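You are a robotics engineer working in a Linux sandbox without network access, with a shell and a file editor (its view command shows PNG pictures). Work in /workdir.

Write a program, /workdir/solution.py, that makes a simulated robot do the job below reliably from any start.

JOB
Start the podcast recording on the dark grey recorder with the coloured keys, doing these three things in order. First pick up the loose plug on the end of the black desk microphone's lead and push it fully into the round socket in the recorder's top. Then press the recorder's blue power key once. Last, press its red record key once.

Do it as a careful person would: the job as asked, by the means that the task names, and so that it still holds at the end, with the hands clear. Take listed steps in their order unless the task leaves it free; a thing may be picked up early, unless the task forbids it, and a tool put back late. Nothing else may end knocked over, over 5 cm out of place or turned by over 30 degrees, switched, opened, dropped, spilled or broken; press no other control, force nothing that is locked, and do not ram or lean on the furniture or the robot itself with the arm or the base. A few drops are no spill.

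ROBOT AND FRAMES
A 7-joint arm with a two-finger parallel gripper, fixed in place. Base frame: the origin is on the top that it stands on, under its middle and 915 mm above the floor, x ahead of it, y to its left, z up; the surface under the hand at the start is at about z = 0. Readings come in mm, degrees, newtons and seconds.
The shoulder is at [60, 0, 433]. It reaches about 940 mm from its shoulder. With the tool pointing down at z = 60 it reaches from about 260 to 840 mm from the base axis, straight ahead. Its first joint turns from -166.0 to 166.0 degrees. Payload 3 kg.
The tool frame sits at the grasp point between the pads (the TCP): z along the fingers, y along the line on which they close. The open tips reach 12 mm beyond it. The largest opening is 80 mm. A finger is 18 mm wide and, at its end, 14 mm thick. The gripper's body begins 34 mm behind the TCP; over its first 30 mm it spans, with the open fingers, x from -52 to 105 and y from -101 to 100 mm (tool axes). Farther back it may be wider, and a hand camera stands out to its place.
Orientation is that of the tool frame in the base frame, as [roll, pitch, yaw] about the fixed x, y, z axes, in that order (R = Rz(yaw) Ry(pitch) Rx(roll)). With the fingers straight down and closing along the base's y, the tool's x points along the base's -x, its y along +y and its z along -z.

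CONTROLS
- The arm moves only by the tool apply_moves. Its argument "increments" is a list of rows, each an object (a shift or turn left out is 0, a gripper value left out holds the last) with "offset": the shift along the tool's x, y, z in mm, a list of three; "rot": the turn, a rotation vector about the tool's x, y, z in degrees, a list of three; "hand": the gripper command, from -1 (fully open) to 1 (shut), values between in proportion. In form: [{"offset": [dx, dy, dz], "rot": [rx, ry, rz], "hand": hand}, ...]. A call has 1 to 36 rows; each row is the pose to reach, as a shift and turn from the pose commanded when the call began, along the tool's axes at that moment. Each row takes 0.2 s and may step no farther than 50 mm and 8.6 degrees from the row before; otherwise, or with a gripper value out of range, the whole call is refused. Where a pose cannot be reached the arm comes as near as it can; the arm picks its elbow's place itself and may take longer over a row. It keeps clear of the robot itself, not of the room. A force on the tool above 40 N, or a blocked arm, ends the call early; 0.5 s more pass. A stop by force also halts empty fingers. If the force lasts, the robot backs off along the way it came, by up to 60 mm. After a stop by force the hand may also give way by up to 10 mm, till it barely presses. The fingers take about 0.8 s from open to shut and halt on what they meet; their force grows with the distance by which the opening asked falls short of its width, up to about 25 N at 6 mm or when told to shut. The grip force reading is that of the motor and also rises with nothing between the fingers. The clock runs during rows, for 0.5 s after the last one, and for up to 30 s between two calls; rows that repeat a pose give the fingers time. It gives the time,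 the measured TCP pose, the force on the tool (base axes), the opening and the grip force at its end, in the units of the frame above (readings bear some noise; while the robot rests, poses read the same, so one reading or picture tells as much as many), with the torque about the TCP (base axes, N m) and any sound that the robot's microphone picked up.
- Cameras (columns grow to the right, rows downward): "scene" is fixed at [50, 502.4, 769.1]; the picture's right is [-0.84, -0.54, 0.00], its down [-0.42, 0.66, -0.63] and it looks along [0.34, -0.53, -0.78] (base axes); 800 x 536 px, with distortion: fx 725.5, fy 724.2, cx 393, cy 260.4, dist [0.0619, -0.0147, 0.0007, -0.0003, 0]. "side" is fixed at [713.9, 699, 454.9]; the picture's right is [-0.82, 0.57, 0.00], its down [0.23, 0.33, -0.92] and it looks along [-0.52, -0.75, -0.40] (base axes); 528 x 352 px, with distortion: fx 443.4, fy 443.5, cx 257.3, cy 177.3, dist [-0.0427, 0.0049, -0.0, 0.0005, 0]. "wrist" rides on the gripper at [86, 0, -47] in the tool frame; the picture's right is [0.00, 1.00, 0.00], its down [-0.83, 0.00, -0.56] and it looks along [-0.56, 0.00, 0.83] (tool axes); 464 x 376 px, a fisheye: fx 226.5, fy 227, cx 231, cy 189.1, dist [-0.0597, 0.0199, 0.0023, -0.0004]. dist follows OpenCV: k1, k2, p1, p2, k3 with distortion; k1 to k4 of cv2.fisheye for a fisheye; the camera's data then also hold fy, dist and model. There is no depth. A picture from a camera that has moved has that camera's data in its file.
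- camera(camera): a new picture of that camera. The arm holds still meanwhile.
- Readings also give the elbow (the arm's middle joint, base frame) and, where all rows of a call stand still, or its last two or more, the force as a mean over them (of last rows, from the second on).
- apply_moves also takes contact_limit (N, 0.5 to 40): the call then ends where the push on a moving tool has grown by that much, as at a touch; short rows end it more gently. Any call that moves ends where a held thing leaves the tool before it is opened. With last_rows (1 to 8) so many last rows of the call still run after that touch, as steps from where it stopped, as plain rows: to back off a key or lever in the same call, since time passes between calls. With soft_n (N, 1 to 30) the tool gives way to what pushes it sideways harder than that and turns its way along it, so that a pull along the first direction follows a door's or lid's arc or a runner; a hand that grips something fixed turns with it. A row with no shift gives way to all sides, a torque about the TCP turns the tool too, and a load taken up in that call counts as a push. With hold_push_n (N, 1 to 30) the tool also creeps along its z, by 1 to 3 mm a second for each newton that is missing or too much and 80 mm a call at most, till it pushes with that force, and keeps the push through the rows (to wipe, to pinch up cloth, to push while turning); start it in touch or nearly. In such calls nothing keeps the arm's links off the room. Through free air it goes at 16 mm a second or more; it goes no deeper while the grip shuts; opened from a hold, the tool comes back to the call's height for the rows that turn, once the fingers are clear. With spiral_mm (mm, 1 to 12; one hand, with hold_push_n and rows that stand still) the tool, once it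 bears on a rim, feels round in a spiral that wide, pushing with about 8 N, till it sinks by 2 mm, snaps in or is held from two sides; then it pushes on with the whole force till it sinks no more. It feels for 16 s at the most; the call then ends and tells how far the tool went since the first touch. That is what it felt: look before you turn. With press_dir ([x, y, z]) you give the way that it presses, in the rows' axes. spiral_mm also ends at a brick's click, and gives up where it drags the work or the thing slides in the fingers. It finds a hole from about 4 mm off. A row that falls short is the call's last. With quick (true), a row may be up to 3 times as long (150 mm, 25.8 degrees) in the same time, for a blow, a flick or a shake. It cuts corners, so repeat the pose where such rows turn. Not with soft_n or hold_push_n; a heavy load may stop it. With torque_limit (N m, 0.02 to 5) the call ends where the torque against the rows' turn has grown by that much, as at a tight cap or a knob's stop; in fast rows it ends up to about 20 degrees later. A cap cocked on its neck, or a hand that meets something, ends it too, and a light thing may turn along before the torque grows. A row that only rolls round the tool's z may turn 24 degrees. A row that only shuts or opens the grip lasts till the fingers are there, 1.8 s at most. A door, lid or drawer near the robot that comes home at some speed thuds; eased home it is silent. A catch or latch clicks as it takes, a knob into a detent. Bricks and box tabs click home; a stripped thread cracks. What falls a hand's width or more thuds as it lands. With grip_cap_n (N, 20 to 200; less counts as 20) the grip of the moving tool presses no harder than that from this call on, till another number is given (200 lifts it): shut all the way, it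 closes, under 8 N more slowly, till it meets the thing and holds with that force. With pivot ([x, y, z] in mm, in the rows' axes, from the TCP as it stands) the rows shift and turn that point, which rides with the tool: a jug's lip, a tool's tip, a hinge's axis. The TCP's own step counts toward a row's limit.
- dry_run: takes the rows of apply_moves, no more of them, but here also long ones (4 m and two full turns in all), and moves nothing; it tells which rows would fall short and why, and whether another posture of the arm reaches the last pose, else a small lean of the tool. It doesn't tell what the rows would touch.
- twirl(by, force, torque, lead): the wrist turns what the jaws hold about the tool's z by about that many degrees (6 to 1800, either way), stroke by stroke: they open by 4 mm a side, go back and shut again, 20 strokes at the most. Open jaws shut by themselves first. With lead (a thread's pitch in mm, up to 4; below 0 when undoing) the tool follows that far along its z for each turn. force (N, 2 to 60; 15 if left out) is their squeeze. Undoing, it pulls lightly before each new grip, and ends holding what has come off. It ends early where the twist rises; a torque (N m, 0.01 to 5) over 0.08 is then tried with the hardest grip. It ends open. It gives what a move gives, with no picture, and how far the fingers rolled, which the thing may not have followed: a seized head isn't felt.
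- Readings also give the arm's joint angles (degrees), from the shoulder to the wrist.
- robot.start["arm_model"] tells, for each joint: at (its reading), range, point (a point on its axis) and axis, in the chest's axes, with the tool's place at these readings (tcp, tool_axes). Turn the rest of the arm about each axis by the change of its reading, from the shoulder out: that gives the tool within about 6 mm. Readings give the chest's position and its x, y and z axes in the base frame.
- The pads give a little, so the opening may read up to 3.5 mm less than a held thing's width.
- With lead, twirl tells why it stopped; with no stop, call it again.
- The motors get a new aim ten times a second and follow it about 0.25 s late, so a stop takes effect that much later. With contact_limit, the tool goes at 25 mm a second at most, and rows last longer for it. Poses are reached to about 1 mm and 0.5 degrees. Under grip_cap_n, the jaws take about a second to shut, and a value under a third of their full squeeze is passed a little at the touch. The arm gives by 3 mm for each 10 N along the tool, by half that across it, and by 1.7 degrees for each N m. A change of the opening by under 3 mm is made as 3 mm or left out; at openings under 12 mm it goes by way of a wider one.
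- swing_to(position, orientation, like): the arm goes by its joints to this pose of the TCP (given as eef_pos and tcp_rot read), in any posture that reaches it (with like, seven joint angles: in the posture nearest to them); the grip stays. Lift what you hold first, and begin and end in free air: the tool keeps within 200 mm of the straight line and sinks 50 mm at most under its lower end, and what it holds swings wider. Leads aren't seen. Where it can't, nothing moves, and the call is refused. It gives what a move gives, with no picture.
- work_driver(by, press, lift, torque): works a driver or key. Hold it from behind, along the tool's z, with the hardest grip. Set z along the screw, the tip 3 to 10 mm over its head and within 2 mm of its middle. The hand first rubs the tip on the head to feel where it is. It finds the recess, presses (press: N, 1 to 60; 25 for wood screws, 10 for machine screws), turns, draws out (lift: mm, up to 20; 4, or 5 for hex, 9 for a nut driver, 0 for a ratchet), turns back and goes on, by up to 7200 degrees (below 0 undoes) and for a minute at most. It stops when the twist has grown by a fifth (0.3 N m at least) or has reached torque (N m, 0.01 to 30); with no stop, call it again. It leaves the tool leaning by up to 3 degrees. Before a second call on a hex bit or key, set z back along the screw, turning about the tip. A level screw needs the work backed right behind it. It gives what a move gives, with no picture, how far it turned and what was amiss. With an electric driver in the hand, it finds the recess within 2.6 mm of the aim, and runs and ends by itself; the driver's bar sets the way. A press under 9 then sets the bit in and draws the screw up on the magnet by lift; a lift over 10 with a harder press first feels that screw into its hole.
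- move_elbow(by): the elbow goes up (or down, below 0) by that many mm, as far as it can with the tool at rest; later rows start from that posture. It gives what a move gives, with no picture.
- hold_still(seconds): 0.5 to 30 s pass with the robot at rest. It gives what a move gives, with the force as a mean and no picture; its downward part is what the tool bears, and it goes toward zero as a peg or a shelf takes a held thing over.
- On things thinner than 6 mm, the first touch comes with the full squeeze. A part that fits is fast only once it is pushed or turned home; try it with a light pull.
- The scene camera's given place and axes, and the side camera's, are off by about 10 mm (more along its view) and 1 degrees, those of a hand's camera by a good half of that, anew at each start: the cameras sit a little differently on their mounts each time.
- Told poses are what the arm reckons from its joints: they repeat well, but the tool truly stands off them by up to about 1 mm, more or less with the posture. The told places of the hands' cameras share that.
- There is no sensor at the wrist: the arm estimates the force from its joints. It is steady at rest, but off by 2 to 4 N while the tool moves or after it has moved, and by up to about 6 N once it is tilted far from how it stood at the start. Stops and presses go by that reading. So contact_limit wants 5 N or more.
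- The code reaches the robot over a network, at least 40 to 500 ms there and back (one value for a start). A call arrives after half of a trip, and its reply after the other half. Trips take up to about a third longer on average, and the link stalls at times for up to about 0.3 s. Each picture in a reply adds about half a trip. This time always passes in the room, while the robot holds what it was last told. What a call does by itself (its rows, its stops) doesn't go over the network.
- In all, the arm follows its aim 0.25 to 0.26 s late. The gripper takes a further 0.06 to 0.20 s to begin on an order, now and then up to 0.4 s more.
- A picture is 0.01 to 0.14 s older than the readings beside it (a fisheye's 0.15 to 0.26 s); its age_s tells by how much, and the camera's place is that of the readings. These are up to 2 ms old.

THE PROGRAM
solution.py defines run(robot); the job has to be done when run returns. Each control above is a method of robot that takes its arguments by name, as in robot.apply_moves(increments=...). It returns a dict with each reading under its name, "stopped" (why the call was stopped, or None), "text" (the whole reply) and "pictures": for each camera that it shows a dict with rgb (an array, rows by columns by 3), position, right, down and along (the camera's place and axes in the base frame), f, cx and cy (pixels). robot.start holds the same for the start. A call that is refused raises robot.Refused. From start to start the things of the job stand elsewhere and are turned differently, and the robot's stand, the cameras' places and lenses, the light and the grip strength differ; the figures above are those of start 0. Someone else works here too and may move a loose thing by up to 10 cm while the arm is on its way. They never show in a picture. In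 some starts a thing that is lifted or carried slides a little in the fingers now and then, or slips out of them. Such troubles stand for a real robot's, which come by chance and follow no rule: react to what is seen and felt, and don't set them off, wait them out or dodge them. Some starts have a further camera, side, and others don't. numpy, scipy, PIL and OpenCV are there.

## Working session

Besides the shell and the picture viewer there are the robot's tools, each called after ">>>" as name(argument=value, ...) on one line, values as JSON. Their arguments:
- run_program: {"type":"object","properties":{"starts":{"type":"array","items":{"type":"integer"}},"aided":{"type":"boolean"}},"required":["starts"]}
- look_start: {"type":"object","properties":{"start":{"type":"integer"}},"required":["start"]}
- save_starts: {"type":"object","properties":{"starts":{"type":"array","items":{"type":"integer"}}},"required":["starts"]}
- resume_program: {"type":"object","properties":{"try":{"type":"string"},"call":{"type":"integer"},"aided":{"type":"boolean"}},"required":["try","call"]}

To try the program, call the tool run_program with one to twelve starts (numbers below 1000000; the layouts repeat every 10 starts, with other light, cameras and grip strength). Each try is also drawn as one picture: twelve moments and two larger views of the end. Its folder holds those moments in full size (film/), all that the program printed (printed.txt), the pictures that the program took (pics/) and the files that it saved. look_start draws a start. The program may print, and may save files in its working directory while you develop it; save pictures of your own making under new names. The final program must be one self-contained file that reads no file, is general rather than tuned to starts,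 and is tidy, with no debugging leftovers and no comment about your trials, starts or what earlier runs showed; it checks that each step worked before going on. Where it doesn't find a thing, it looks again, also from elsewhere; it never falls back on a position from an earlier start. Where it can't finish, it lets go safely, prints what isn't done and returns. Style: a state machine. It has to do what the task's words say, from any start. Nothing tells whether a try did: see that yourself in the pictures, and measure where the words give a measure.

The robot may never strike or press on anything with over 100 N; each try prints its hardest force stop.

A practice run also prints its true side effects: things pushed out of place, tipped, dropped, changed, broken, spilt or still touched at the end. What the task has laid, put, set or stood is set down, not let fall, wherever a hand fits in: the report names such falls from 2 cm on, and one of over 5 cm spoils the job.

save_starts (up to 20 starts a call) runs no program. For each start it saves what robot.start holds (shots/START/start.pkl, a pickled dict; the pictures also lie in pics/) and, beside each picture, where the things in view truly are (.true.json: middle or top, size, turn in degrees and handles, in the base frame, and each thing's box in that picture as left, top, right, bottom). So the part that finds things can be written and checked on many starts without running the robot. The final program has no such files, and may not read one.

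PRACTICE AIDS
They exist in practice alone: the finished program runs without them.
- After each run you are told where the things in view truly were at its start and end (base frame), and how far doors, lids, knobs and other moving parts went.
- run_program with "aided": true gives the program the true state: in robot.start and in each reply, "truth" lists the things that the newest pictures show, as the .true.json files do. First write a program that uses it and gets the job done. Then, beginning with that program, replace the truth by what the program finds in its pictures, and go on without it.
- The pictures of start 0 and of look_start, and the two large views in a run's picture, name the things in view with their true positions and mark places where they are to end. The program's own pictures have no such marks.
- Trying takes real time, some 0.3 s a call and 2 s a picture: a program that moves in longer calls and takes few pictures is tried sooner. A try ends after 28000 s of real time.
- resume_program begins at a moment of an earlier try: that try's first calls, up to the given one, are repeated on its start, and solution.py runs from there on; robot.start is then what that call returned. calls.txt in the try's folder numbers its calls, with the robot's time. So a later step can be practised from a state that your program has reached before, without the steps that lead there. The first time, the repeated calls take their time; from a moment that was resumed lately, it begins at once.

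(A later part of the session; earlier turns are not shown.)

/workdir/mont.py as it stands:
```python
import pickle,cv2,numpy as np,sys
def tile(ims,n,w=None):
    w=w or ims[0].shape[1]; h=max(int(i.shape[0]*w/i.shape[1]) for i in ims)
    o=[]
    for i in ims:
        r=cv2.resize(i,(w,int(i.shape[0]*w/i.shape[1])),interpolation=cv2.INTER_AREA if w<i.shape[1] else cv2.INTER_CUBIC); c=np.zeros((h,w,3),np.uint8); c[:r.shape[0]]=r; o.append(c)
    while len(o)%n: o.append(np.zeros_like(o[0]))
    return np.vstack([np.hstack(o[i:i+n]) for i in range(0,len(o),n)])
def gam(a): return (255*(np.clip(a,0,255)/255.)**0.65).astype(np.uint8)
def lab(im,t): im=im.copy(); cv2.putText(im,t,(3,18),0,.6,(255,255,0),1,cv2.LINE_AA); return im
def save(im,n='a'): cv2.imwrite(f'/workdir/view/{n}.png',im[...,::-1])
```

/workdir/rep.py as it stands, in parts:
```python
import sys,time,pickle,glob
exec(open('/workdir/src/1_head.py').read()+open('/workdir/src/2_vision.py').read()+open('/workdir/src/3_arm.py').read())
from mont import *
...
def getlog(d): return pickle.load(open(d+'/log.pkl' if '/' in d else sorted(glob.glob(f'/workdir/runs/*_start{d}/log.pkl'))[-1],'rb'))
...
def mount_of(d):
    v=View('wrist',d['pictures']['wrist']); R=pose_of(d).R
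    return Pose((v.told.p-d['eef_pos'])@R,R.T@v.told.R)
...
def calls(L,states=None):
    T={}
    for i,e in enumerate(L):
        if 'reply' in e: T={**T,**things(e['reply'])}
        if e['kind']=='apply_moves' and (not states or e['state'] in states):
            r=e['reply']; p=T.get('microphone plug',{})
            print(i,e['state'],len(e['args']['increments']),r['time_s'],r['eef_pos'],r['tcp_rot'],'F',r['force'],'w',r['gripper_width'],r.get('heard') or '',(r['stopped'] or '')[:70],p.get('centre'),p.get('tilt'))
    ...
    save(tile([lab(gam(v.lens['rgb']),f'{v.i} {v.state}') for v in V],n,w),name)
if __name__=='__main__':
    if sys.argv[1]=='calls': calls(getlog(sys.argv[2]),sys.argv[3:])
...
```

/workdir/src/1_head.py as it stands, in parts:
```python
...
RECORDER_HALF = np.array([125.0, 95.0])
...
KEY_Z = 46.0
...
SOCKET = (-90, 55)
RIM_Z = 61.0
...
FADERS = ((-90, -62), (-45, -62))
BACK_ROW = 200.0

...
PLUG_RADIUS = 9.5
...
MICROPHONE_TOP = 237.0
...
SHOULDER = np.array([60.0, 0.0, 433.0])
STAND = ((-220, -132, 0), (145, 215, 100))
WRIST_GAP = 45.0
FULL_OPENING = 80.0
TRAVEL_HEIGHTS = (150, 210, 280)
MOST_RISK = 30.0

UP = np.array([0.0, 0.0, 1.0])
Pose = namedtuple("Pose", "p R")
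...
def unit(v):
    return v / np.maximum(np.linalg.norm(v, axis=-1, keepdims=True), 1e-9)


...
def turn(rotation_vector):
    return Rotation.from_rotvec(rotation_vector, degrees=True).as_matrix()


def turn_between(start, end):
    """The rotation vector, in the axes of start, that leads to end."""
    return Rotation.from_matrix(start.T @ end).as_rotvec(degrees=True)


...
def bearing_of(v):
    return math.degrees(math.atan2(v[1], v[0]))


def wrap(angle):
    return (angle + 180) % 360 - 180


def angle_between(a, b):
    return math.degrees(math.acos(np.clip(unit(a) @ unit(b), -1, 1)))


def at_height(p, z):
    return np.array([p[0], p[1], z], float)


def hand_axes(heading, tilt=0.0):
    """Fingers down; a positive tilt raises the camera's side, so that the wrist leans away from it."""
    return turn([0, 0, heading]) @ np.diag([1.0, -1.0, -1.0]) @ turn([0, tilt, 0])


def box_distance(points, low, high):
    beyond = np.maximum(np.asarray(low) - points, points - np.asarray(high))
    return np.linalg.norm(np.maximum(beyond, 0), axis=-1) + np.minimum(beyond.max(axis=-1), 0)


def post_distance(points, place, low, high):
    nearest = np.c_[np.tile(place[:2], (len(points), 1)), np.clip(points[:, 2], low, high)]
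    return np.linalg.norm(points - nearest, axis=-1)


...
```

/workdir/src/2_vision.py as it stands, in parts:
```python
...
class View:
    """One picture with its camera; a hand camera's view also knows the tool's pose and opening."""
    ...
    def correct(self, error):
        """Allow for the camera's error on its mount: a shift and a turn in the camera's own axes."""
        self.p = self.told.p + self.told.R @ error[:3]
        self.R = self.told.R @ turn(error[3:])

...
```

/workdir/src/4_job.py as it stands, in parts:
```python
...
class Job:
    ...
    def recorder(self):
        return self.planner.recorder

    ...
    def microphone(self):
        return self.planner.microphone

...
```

View /workdir/view/a.png

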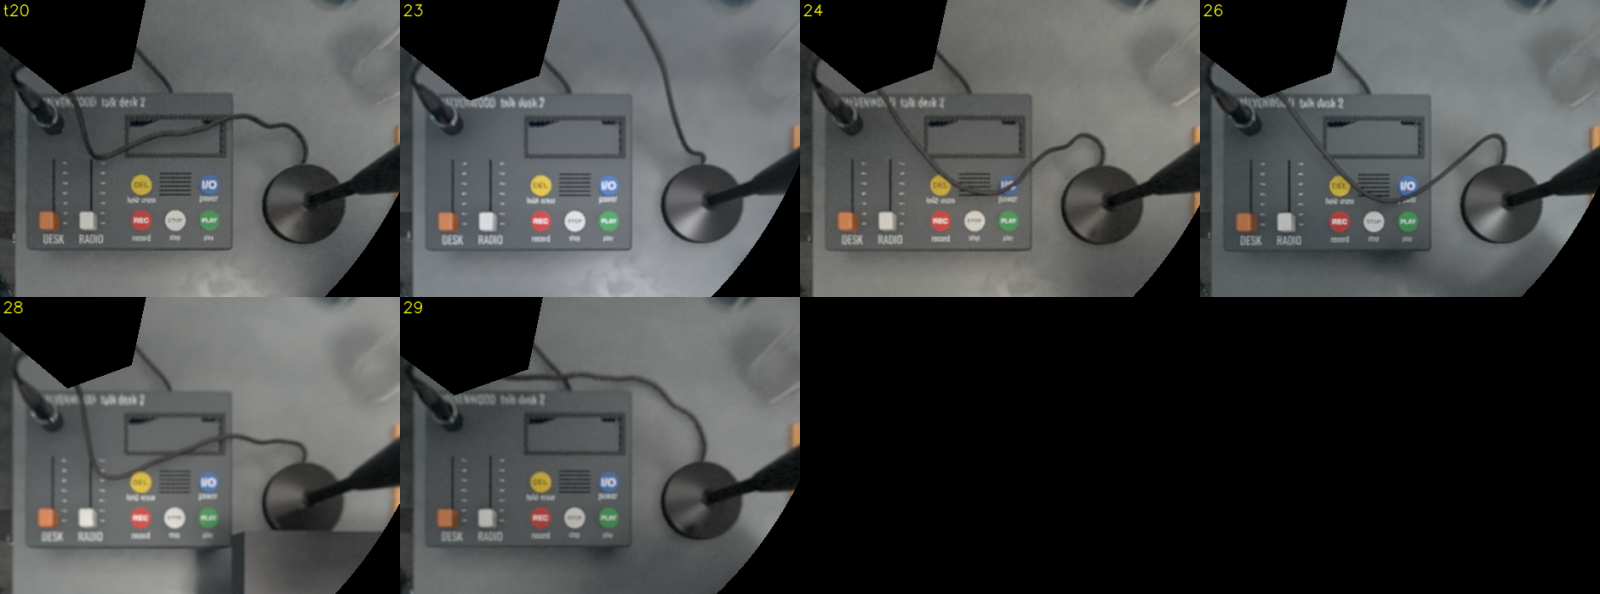

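```bash
cd /workdir && cp -r src src_v1 && cat > src/3_arm.py <<'E'


# --------------------------------------------------------------------------------------------- arm

class Blocked(Exception):
    """A move that should have been free met something, or there is no free way."""


def heading_and_lean(pose):
    """The pose's heading, counted within the range of the wrist's last joint, and the rest of its turn."""
    gap = bearing_of(pose.p - SHOULDER) + WRIST_GAP
    heading = gap + (bearing_of(pose.R[:, 1]) + 90 - gap) % 360
    return heading, turn_between(hand_axes(heading), pose.R)


def join(poses, step=35.0):
    """The rows that lead in straight lines from the first pose through the others."""
    path = []
    for start, end in zip(poses, poses[1:]):
        (h0, lean0), (h1, lean1) = heading_and_lean(start), heading_and_lean(end)
        if angle_between(start.R[:, 1], end.R[:, 1]) < 20:
            h1 = h0 + wrap(h1 - h0)
        swing = math.hypot(h1 - h0, np.linalg.norm(lean1 - lean0))
        count = math.ceil(max(np.linalg.norm(end.p - start.p) / step, swing / 7) - 0.02)
        for share in np.linspace(0, 1, count + 1)[1:]:
            path.append(Pose(start.p + share * (end.p - start.p),
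                             hand_axes(h0 + share * (h1 - h0)) @ turn(lean0 + share * (lean1 - lean0))))
    return path or [poses[-1]]


def shifted(pose, shift):
    return Pose(pose.p + shift, pose.R)


def turned_about(pose, point, rotation_vector):
    """The pose after a turn, given in its own axes, about a point."""
    axes = pose.R @ turn(rotation_vector)
    return Pose(point + axes @ ((pose.p - point) @ pose.R), axes)


def within_reach(pose, pivot=None):
    """The pose, leaned just so far that the wrist is neither too near to the shoulder nor too far from it."""
    out = unit((pose.p - SHOULDER) * [1, 1, 0])
    for lean in sorted(range(-30, 41), key=abs):
        leaned = turned_about(pose, pose.p if pivot is None else pivot, lean * np.cross(UP, out) @ pose.R)
        fingers = leaned.R[:, 2]
        wrist = leaned.p - WRIST_BEHIND * fingers - WRIST_ASIDE * unit(out - fingers * (out @ fingers))
        if WRIST_REACH[0] < np.linalg.norm(wrist - SHOULDER) < WRIST_REACH[1]:
            return leaned
    return pose


def raised(pose, height):
    """The pose over this one at a height, or the pose itself if it is about as high already."""
    return pose if pose.p[2] > height - 8 else within_reach(Pose(at_height(pose.p, height), pose.R))


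class Arm:
    """The robot's moves and its latest readings."""

    def __init__(self, robot):
        self.robot = robot
        self.hand = -1.0
        self.sounds = []
        self.read(robot.start)

    def read(self, reply):
        axes = Rotation.from_euler("xyz", reply["tcp_rot"], degrees=True).as_matrix()
        self.pose = Pose(np.array(reply["eef_pos"], float), axes)
        self.joints = np.array(reply["joint angles"], float)
        self.opening = reply["gripper_width"]
        if reply.get("heard"):
            self.sounds.append(str(reply["heard"]))

    def heard(self, sound, since):
        return any(sound in entry for entry in self.sounds[since:])

    def order(self, control, **arguments):
        """Use one of the robot's controls; returns why it stopped early, or None."""
        try:
            reply = control(**arguments)
        except self.robot.Refused as refusal:
            raise Blocked(refusal) from refusal
        self.read(reply)
        return reply["stopped"]

    def call(self, path, **options):
        """Go through the poses in one call; returns why it stopped early, or None."""
        rows = [{"offset": ((pose.p - self.pose.p) @ self.pose.R).tolist(),
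                 "rot": turn_between(self.pose.R, pose.R).tolist(), "hand": self.hand} for pose in path]
        return self.order(self.robot.apply_moves, increments=rows, **options)

    def follow(self, path, tolerance=4.0, **options):
        """Go along a path that should be free, and come to rest at its end."""
        for part in np.array_split(np.arange(len(path)), math.ceil(len(path) / 20)):
            rows = [path[i] for i in part]
            stop = self.call(rows + rows[-1:] * (2 if part[-1] == len(path) - 1 else 0), **options)
            if stop:
                raise Blocked(stop)
        if np.linalg.norm(self.pose.p - path[-1].p) > tolerance:
            stop = self.call(join([self.pose, path[-1]], 10) + path[-1:] * 2, **options)
            if stop or np.linalg.norm(self.pose.p - path[-1].p) > 12:
                raise Blocked(stop or "a pose is out of reach")

    def move(self, *poses, step=35.0, **options):
        self.follow(join([self.pose, *poses], step), **options)

    def swing(self, goal, joints):
        """Go to a pose by the joints, ending in the given posture."""
        angles = Rotation.from_matrix(goal.R).as_euler("xyz", degrees=True)
        stop = self.order(self.robot.swing_to, position=goal.p.tolist(), orientation=angles.tolist(),
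                          like=joints.tolist())
        if stop:
            raise Blocked(stop)

    def grip(self, opening):
        hand = 1 - 2 * opening / FULL_OPENING
        if hand != self.hand:
            self.hand = hand
            self.call([self.pose] * 3)

    def holds_plug(self):
        return self.hand == 1 and abs(self.opening - 2 * PLUG_RADIUS + 1) < 3.5


class Linkage:
    """The arm's kinematics, and its bulk as a set of spheres."""

    # Spheres in the tool's frame, as x, y, z and radius. The fingers aren't among them.
    HAND = np.array([(x, y, -44, 10) for x in (-20, 20) for y in (-91, -45, 0, 45, 91)]
                    + [(-42, 0, -44, 10), (60, 0, -44, 10), (95, -15, -44, 10), (95, 15, -44, 10), (72, 0, -68, 33),
                       (0, -66, -72, 35), (0, 66, -72, 35), (0, 0, -125, 52), (0, 0, -200, 55)], float)

    def __init__(self, start):
        model = start["arm_model"]
        chest, axes = np.array(start["chest position"]), np.array(start["chest axes"])
        self.zero = np.array(model["at"])
        self.limits = np.array(model["range"]).T + [[2], [-2]]
        self.points = chest + np.array(model["point"]) @ axes
        self.axes = unit(np.array(model["axis"]) @ axes)
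        self.tool = Pose(chest + np.array(model["tcp"]) @ axes, (np.array(model["tool_axes"]) @ axes).T)

    def forward(self, joints):
        """The tool's pose, and a point on each joint's axis with its direction."""
        rotation, shift = np.eye(3), np.zeros(3)
        points, axes = [], []
        for point, axis, own in zip(self.points, self.axes, turn(self.axes * (joints - self.zero)[:, None])):
            points.append(rotation @ point + shift)
            axes.append(rotation @ axis)
            shift = shift + rotation @ (point - own @ point)
            rotation = rotation @ own
        return Pose(rotation @ self.tool.p + shift, rotation @ self.tool.R), np.array(points), np.array(axes)

    def track(self, joints, goal):
        """The joint angles that reach a nearby pose with least motion, and by how much they miss it."""
        for _ in range(10):
            tool, points, axes = self.forward(joints)
            miss = np.r_[(goal.p - tool.p) / 1000, np.radians(tool.R @ turn_between(tool.R, goal.R))]
            if np.linalg.norm(miss) < 1e-3:
                break
            jacobian = np.r_[np.cross(axes, tool.p - points).T / 1000, axes.T]
            change = jacobian.T @ np.linalg.solve(jacobian @ jacobian.T + 4e-4 * np.eye(6), miss)
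            joints = np.clip(joints + np.degrees(change) / max(1, 2 * np.abs(change).max()), *self.limits)
        return joints, 1000 * np.linalg.norm(miss)

    def track_all(self, joints, path):
        """The joint angles at the start of a path and at each of its poses, and the worst miss."""
        postures, worst = [joints], 0.0
        for pose in path:
            joints, miss = self.track(joints, pose)
            postures.append(joints)
            worst = max(worst, miss)
        return postures, worst

    def posture(self, goal):
        """The joint angles that reach a pose with the elbow up and the forearm little twisted, and their miss."""
        bearing = bearing_of(goal.p - SHOULDER)
        joints = np.array([bearing, 10, 0, 145, 0, 25, 180 + bearing - heading_and_lean(goal)[0]])
        for untwist in (1, 0.5, 0.7, 1):
            joints, miss = self.track(joints * [1, 1, untwist, 1, untwist, 1, 1], goal)
        return joints, miss

    def spheres(self, joints):
        """The centres and radii of the spheres that make up the hand and the forearm."""
        tool, points, axes = self.forward(joints)
        elbow, wrist, bulge = points[3], points[4], axes[5]
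        forearm = [wrist + share * (elbow - wrist) + aside * bulge
                   for share, aside in ((0, 0), (0, 75), (0.2, 70), (0.4, 45), (0.6, 15), (0.8, 0))]
        return np.r_[tool.p + self.HAND[:, :3] @ tool.R.T, forearm], np.r_[self.HAND[:, 3], [57] * len(forearm)]


class Planner:
    """Chooses poses and ways that the arm can reach and that keep it clear of the things on the desk."""

    MARGINS = np.array([4, 15, 15, 4, 8, 15, 35])

    def __init__(self, arm, start):
        self.arm = arm
        self.linkage = Linkage(start)
        self.recorder = None
        self.microphone = None

    def clearances(self, centres, radii):
        """The spheres' distances from the desk, stand, column, recorder, its knobs, back row and microphone."""
        far = np.full(len(centres), 1000.0)
        gaps = [centres[:, 2], box_distance(centres, *STAND), post_distance(centres, SHOULDER, 0, SHOULDER[2]) - 80]
        if self.recorder is None:
            gaps += [far] * 3
        else:
            local = self.recorder.local(centres)
            knobs = [post_distance(local, place, 0, RIM_Z - 13) - 13 for place in (SOCKET, *FADERS)]
            gaps += [box_distance(local, [*-RECORDER_HALF, 0], [*RECORDER_HALF, KEY_Z]), np.min(knobs, axis=0),
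                     BACK_ROW - local[:, 1]]
        gaps.append(far if self.microphone is None
                    else post_distance(centres, self.microphone, 0, MICROPHONE_TOP - 25) - 29)
        return (np.array(gaps) - radii).min(axis=1)

    def finger_room(self, pose, opening):
        """How far the fingers would be from the nearest thing."""
        fingers = np.array([(0, side * (opening / 2 + y), z) for side in (-1, 1) for y, z in ((7, 3), (14, -18))])
        return self.clearances(pose.p + fingers @ pose.R.T, 9.0).min()

    def risk(self, postures, miss):
        """By how much, in all, the arm would come too near to things in these postures or miss its poses."""
        gaps = np.array([self.clearances(*self.linkage.spheres(joints)) for joints in postures])
        cost = np.maximum(self.MARGINS - gaps, 0) + 5 * np.maximum(-gaps, 0)
        allowed = np.where(cost[0] > 0, 1.1 * cost[0] + 3, 0)
        return np.maximum(cost.max(axis=0) - allowed, cost[-1]).sum() + 3 * max(miss - 2, 0)

    def straight_way(self, poses):
        """The risk of going through the poses in straight lines, and that way."""
        return self.risk(*self.linkage.track_all(self.arm.joints, join([self.arm.pose, *poses]))), None

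    def high_way(self, poses):
        """The least risky way to the first pose by rising, swinging and coming down; the rest go straight on."""
        ways = []
        for height in TRAVEL_HEIGHTS:
            leave, arrive = raised(self.arm.pose, height), raised(poses[0], height)
            rising, miss_up = self.linkage.track_all(self.arm.joints, join([self.arm.pose, leave]))
            joints, miss_over = self.linkage.posture(arrive)
            swinging = list(np.linspace(rising[-1], joints, 2 + int(np.abs(joints - rising[-1]).max() / 10)))
            sinking, miss_down = self.linkage.track_all(joints, join([arrive, *poses]))
            lowest = min(self.linkage.forward(posture)[0].p[2] for posture in swinging)
            risk = self.risk(rising + swinging + sinking, max(miss_up, miss_over, miss_down))
            ways.append((risk + max(TRAVEL_HEIGHTS[0] - 15 - lowest, 0), (leave, arrive, joints)))
            if ways[-1][0] < 1:
                break
        return min(ways, key=lambda way: way[0])

    def choose(self, options, way_for):
        """The best of several options, each a drawback and a list of poses; returns its poses and its way."""
        best = (math.inf, None, None)
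        for drawback, poses in sorted(options, key=lambda option: option[0]):
            if drawback >= best[0]:
                break
            risk, way = way_for(poses)
            if risk < MOST_RISK and drawback + risk < best[0]:
                best = (drawback + risk, poses, way)
        if best[1] is None:
            raise Blocked("there is no free way")
        return best[1:]

    def best_straight(self, options):
        """The poses of the best option to go through in straight lines."""
        return self.choose(options, self.straight_way)[0]

    def go(self, options):
        """Go over everything to the first pose of the best option, and return that option's poses."""
        poses, (leave, arrive, joints) = self.choose(options, self.high_way)
        if leave is not self.arm.pose:
            self.arm.move(leave, step=25)
        self.arm.swing(arrive, joints)
        if arrive is not poses[0]:
            self.arm.move(poses[0], step=25)
        return poses


class Eyes:
    """The cameras, with what is known of their errors."""

    def __init__(self, robot, arm):
        self.robot, self.arm = robot, arm
        pictures = robot.start["pictures"]
        self.fixed = [name for name in pictures if name != "wrist"]
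        camera = View("wrist", pictures["wrist"]).told
        self.mount = Pose((camera.p - arm.pose.p) @ arm.pose.R, arm.pose.R.T @ camera.R)
        self.errors = {}

    def view(self, camera, picture):
        view = View(camera, picture, self.mount if camera == "wrist" else None, self.arm.opening)
        view.correct(self.errors.get(camera, np.zeros(6)))
        return view

    def look(self, camera="wrist"):
        reply = self.robot.camera(camera=camera)
        if reply.get("heard"):
            self.arm.sounds.append(str(reply["heard"]))
        return self.view(camera, reply["pictures"][camera])

    def look_from_afar(self):
        return [self.look(camera) for camera in self.fixed]
E
python3 - <<'E'
import re
s=open('/workdir/src/1_head.py').read()
s=s.replace("BACK_ROW = 200.0","BACK_ROW = 215.0")
s=s.replace("WRIST_GAP = 45.0\n","WRIST_GAP = 45.0\nWRIST_BEHIND, WRIST_ASIDE = 207.0, 88.0\nWRIST_REACH = (235.0, 690.0)\n")
s=s.replace("TRAVEL_HEIGHTS = (150, 210, 280)","TRAVEL_HEIGHTS = (170, 225, 285)")
open('/workdir/src/1_head.py','w').write(s)
E
python3 - <<'E'
exec(open("/workdir/rep.py").read().split("if __name__")[0])
L=getlog('24')
for e in L:
    if e['kind']=='camera': print({k:v for k,v in e['reply'].items() if k not in('pictures','truth')}); break
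for e in L:
    if e['kind']=='apply_moves' and e['reply'].get('heard'): print(e['reply']['text'][-420:]); print(repr(e['reply']['heard']))
E
```

```text
{'stopped': None, 'text': 'taken', 'taken': ''}
ngles: [-12.7, 44.7, 22.6, 117.4, -35.3, 26.5, -17.2]
elbow: [337.0, -29.8, 604.0]
joints allow a turn about the tool's z of: [200.0, -210.0]
the tool went since the first touch: [-1.0, -2.8, -7.2]
chest position: [0.1, 0.1, 432.9]
chest axes: [[1.0, 0.0, 0.0], [0.0, 1.0, 0.0], [0.0, 0.0, 1.0]]
heard: snap
stopped in row 5: it sank and bears again, or is held from two sides; the commanded pose is now the measured one
'snap'
_rot: [-179.9, -22.0, 165.0]
force: [0.1, -0.4, 2.5]
ft_torque: [0.13, -0.12, -0.03]
gripper_width: 0.0
finger_force: 17.0
joint angles: [-16.7, 29.5, 18.8, 144.5, -6.6, 28.7, 22.8]
elbow: [281.7, -39.1, 670.0]
joints allow a turn about the tool's z of: [140.0, -270.0]
a touch in row 4; it went on from row 6
chest position: [0.1, 0.1, 432.9]
chest axes: [[1.0, 0.0, 0.0], [0.0, 1.0, 0.0], [0.0, 0.0, 1.0]]
heard: click
'click'
.8]
tcp_rot: [-179.7, -0.1, 164.9]
force: [0.3, -3.3, 1.0]
ft_torque: [0.3, 0.19, 0.01]
gripper_width: 0.0
finger_force: 17.1
joint angles: [11.7, 30.7, 2.5, 146.6, -26.1, 3.2, 54.9]
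elbow: [286.9, 49.9, 663.1]
joints allow a turn about the tool's z of: [130.0, -300.0]
a touch in row 5; it went on from row 6
chest position: [0.1, 0.1, 432.9]
chest axes: [[1.0, 0.0, 0.0], [0.0, 1.0, 0.0], [0.0, 0.0, 1.0]]
heard: click
'click'
```

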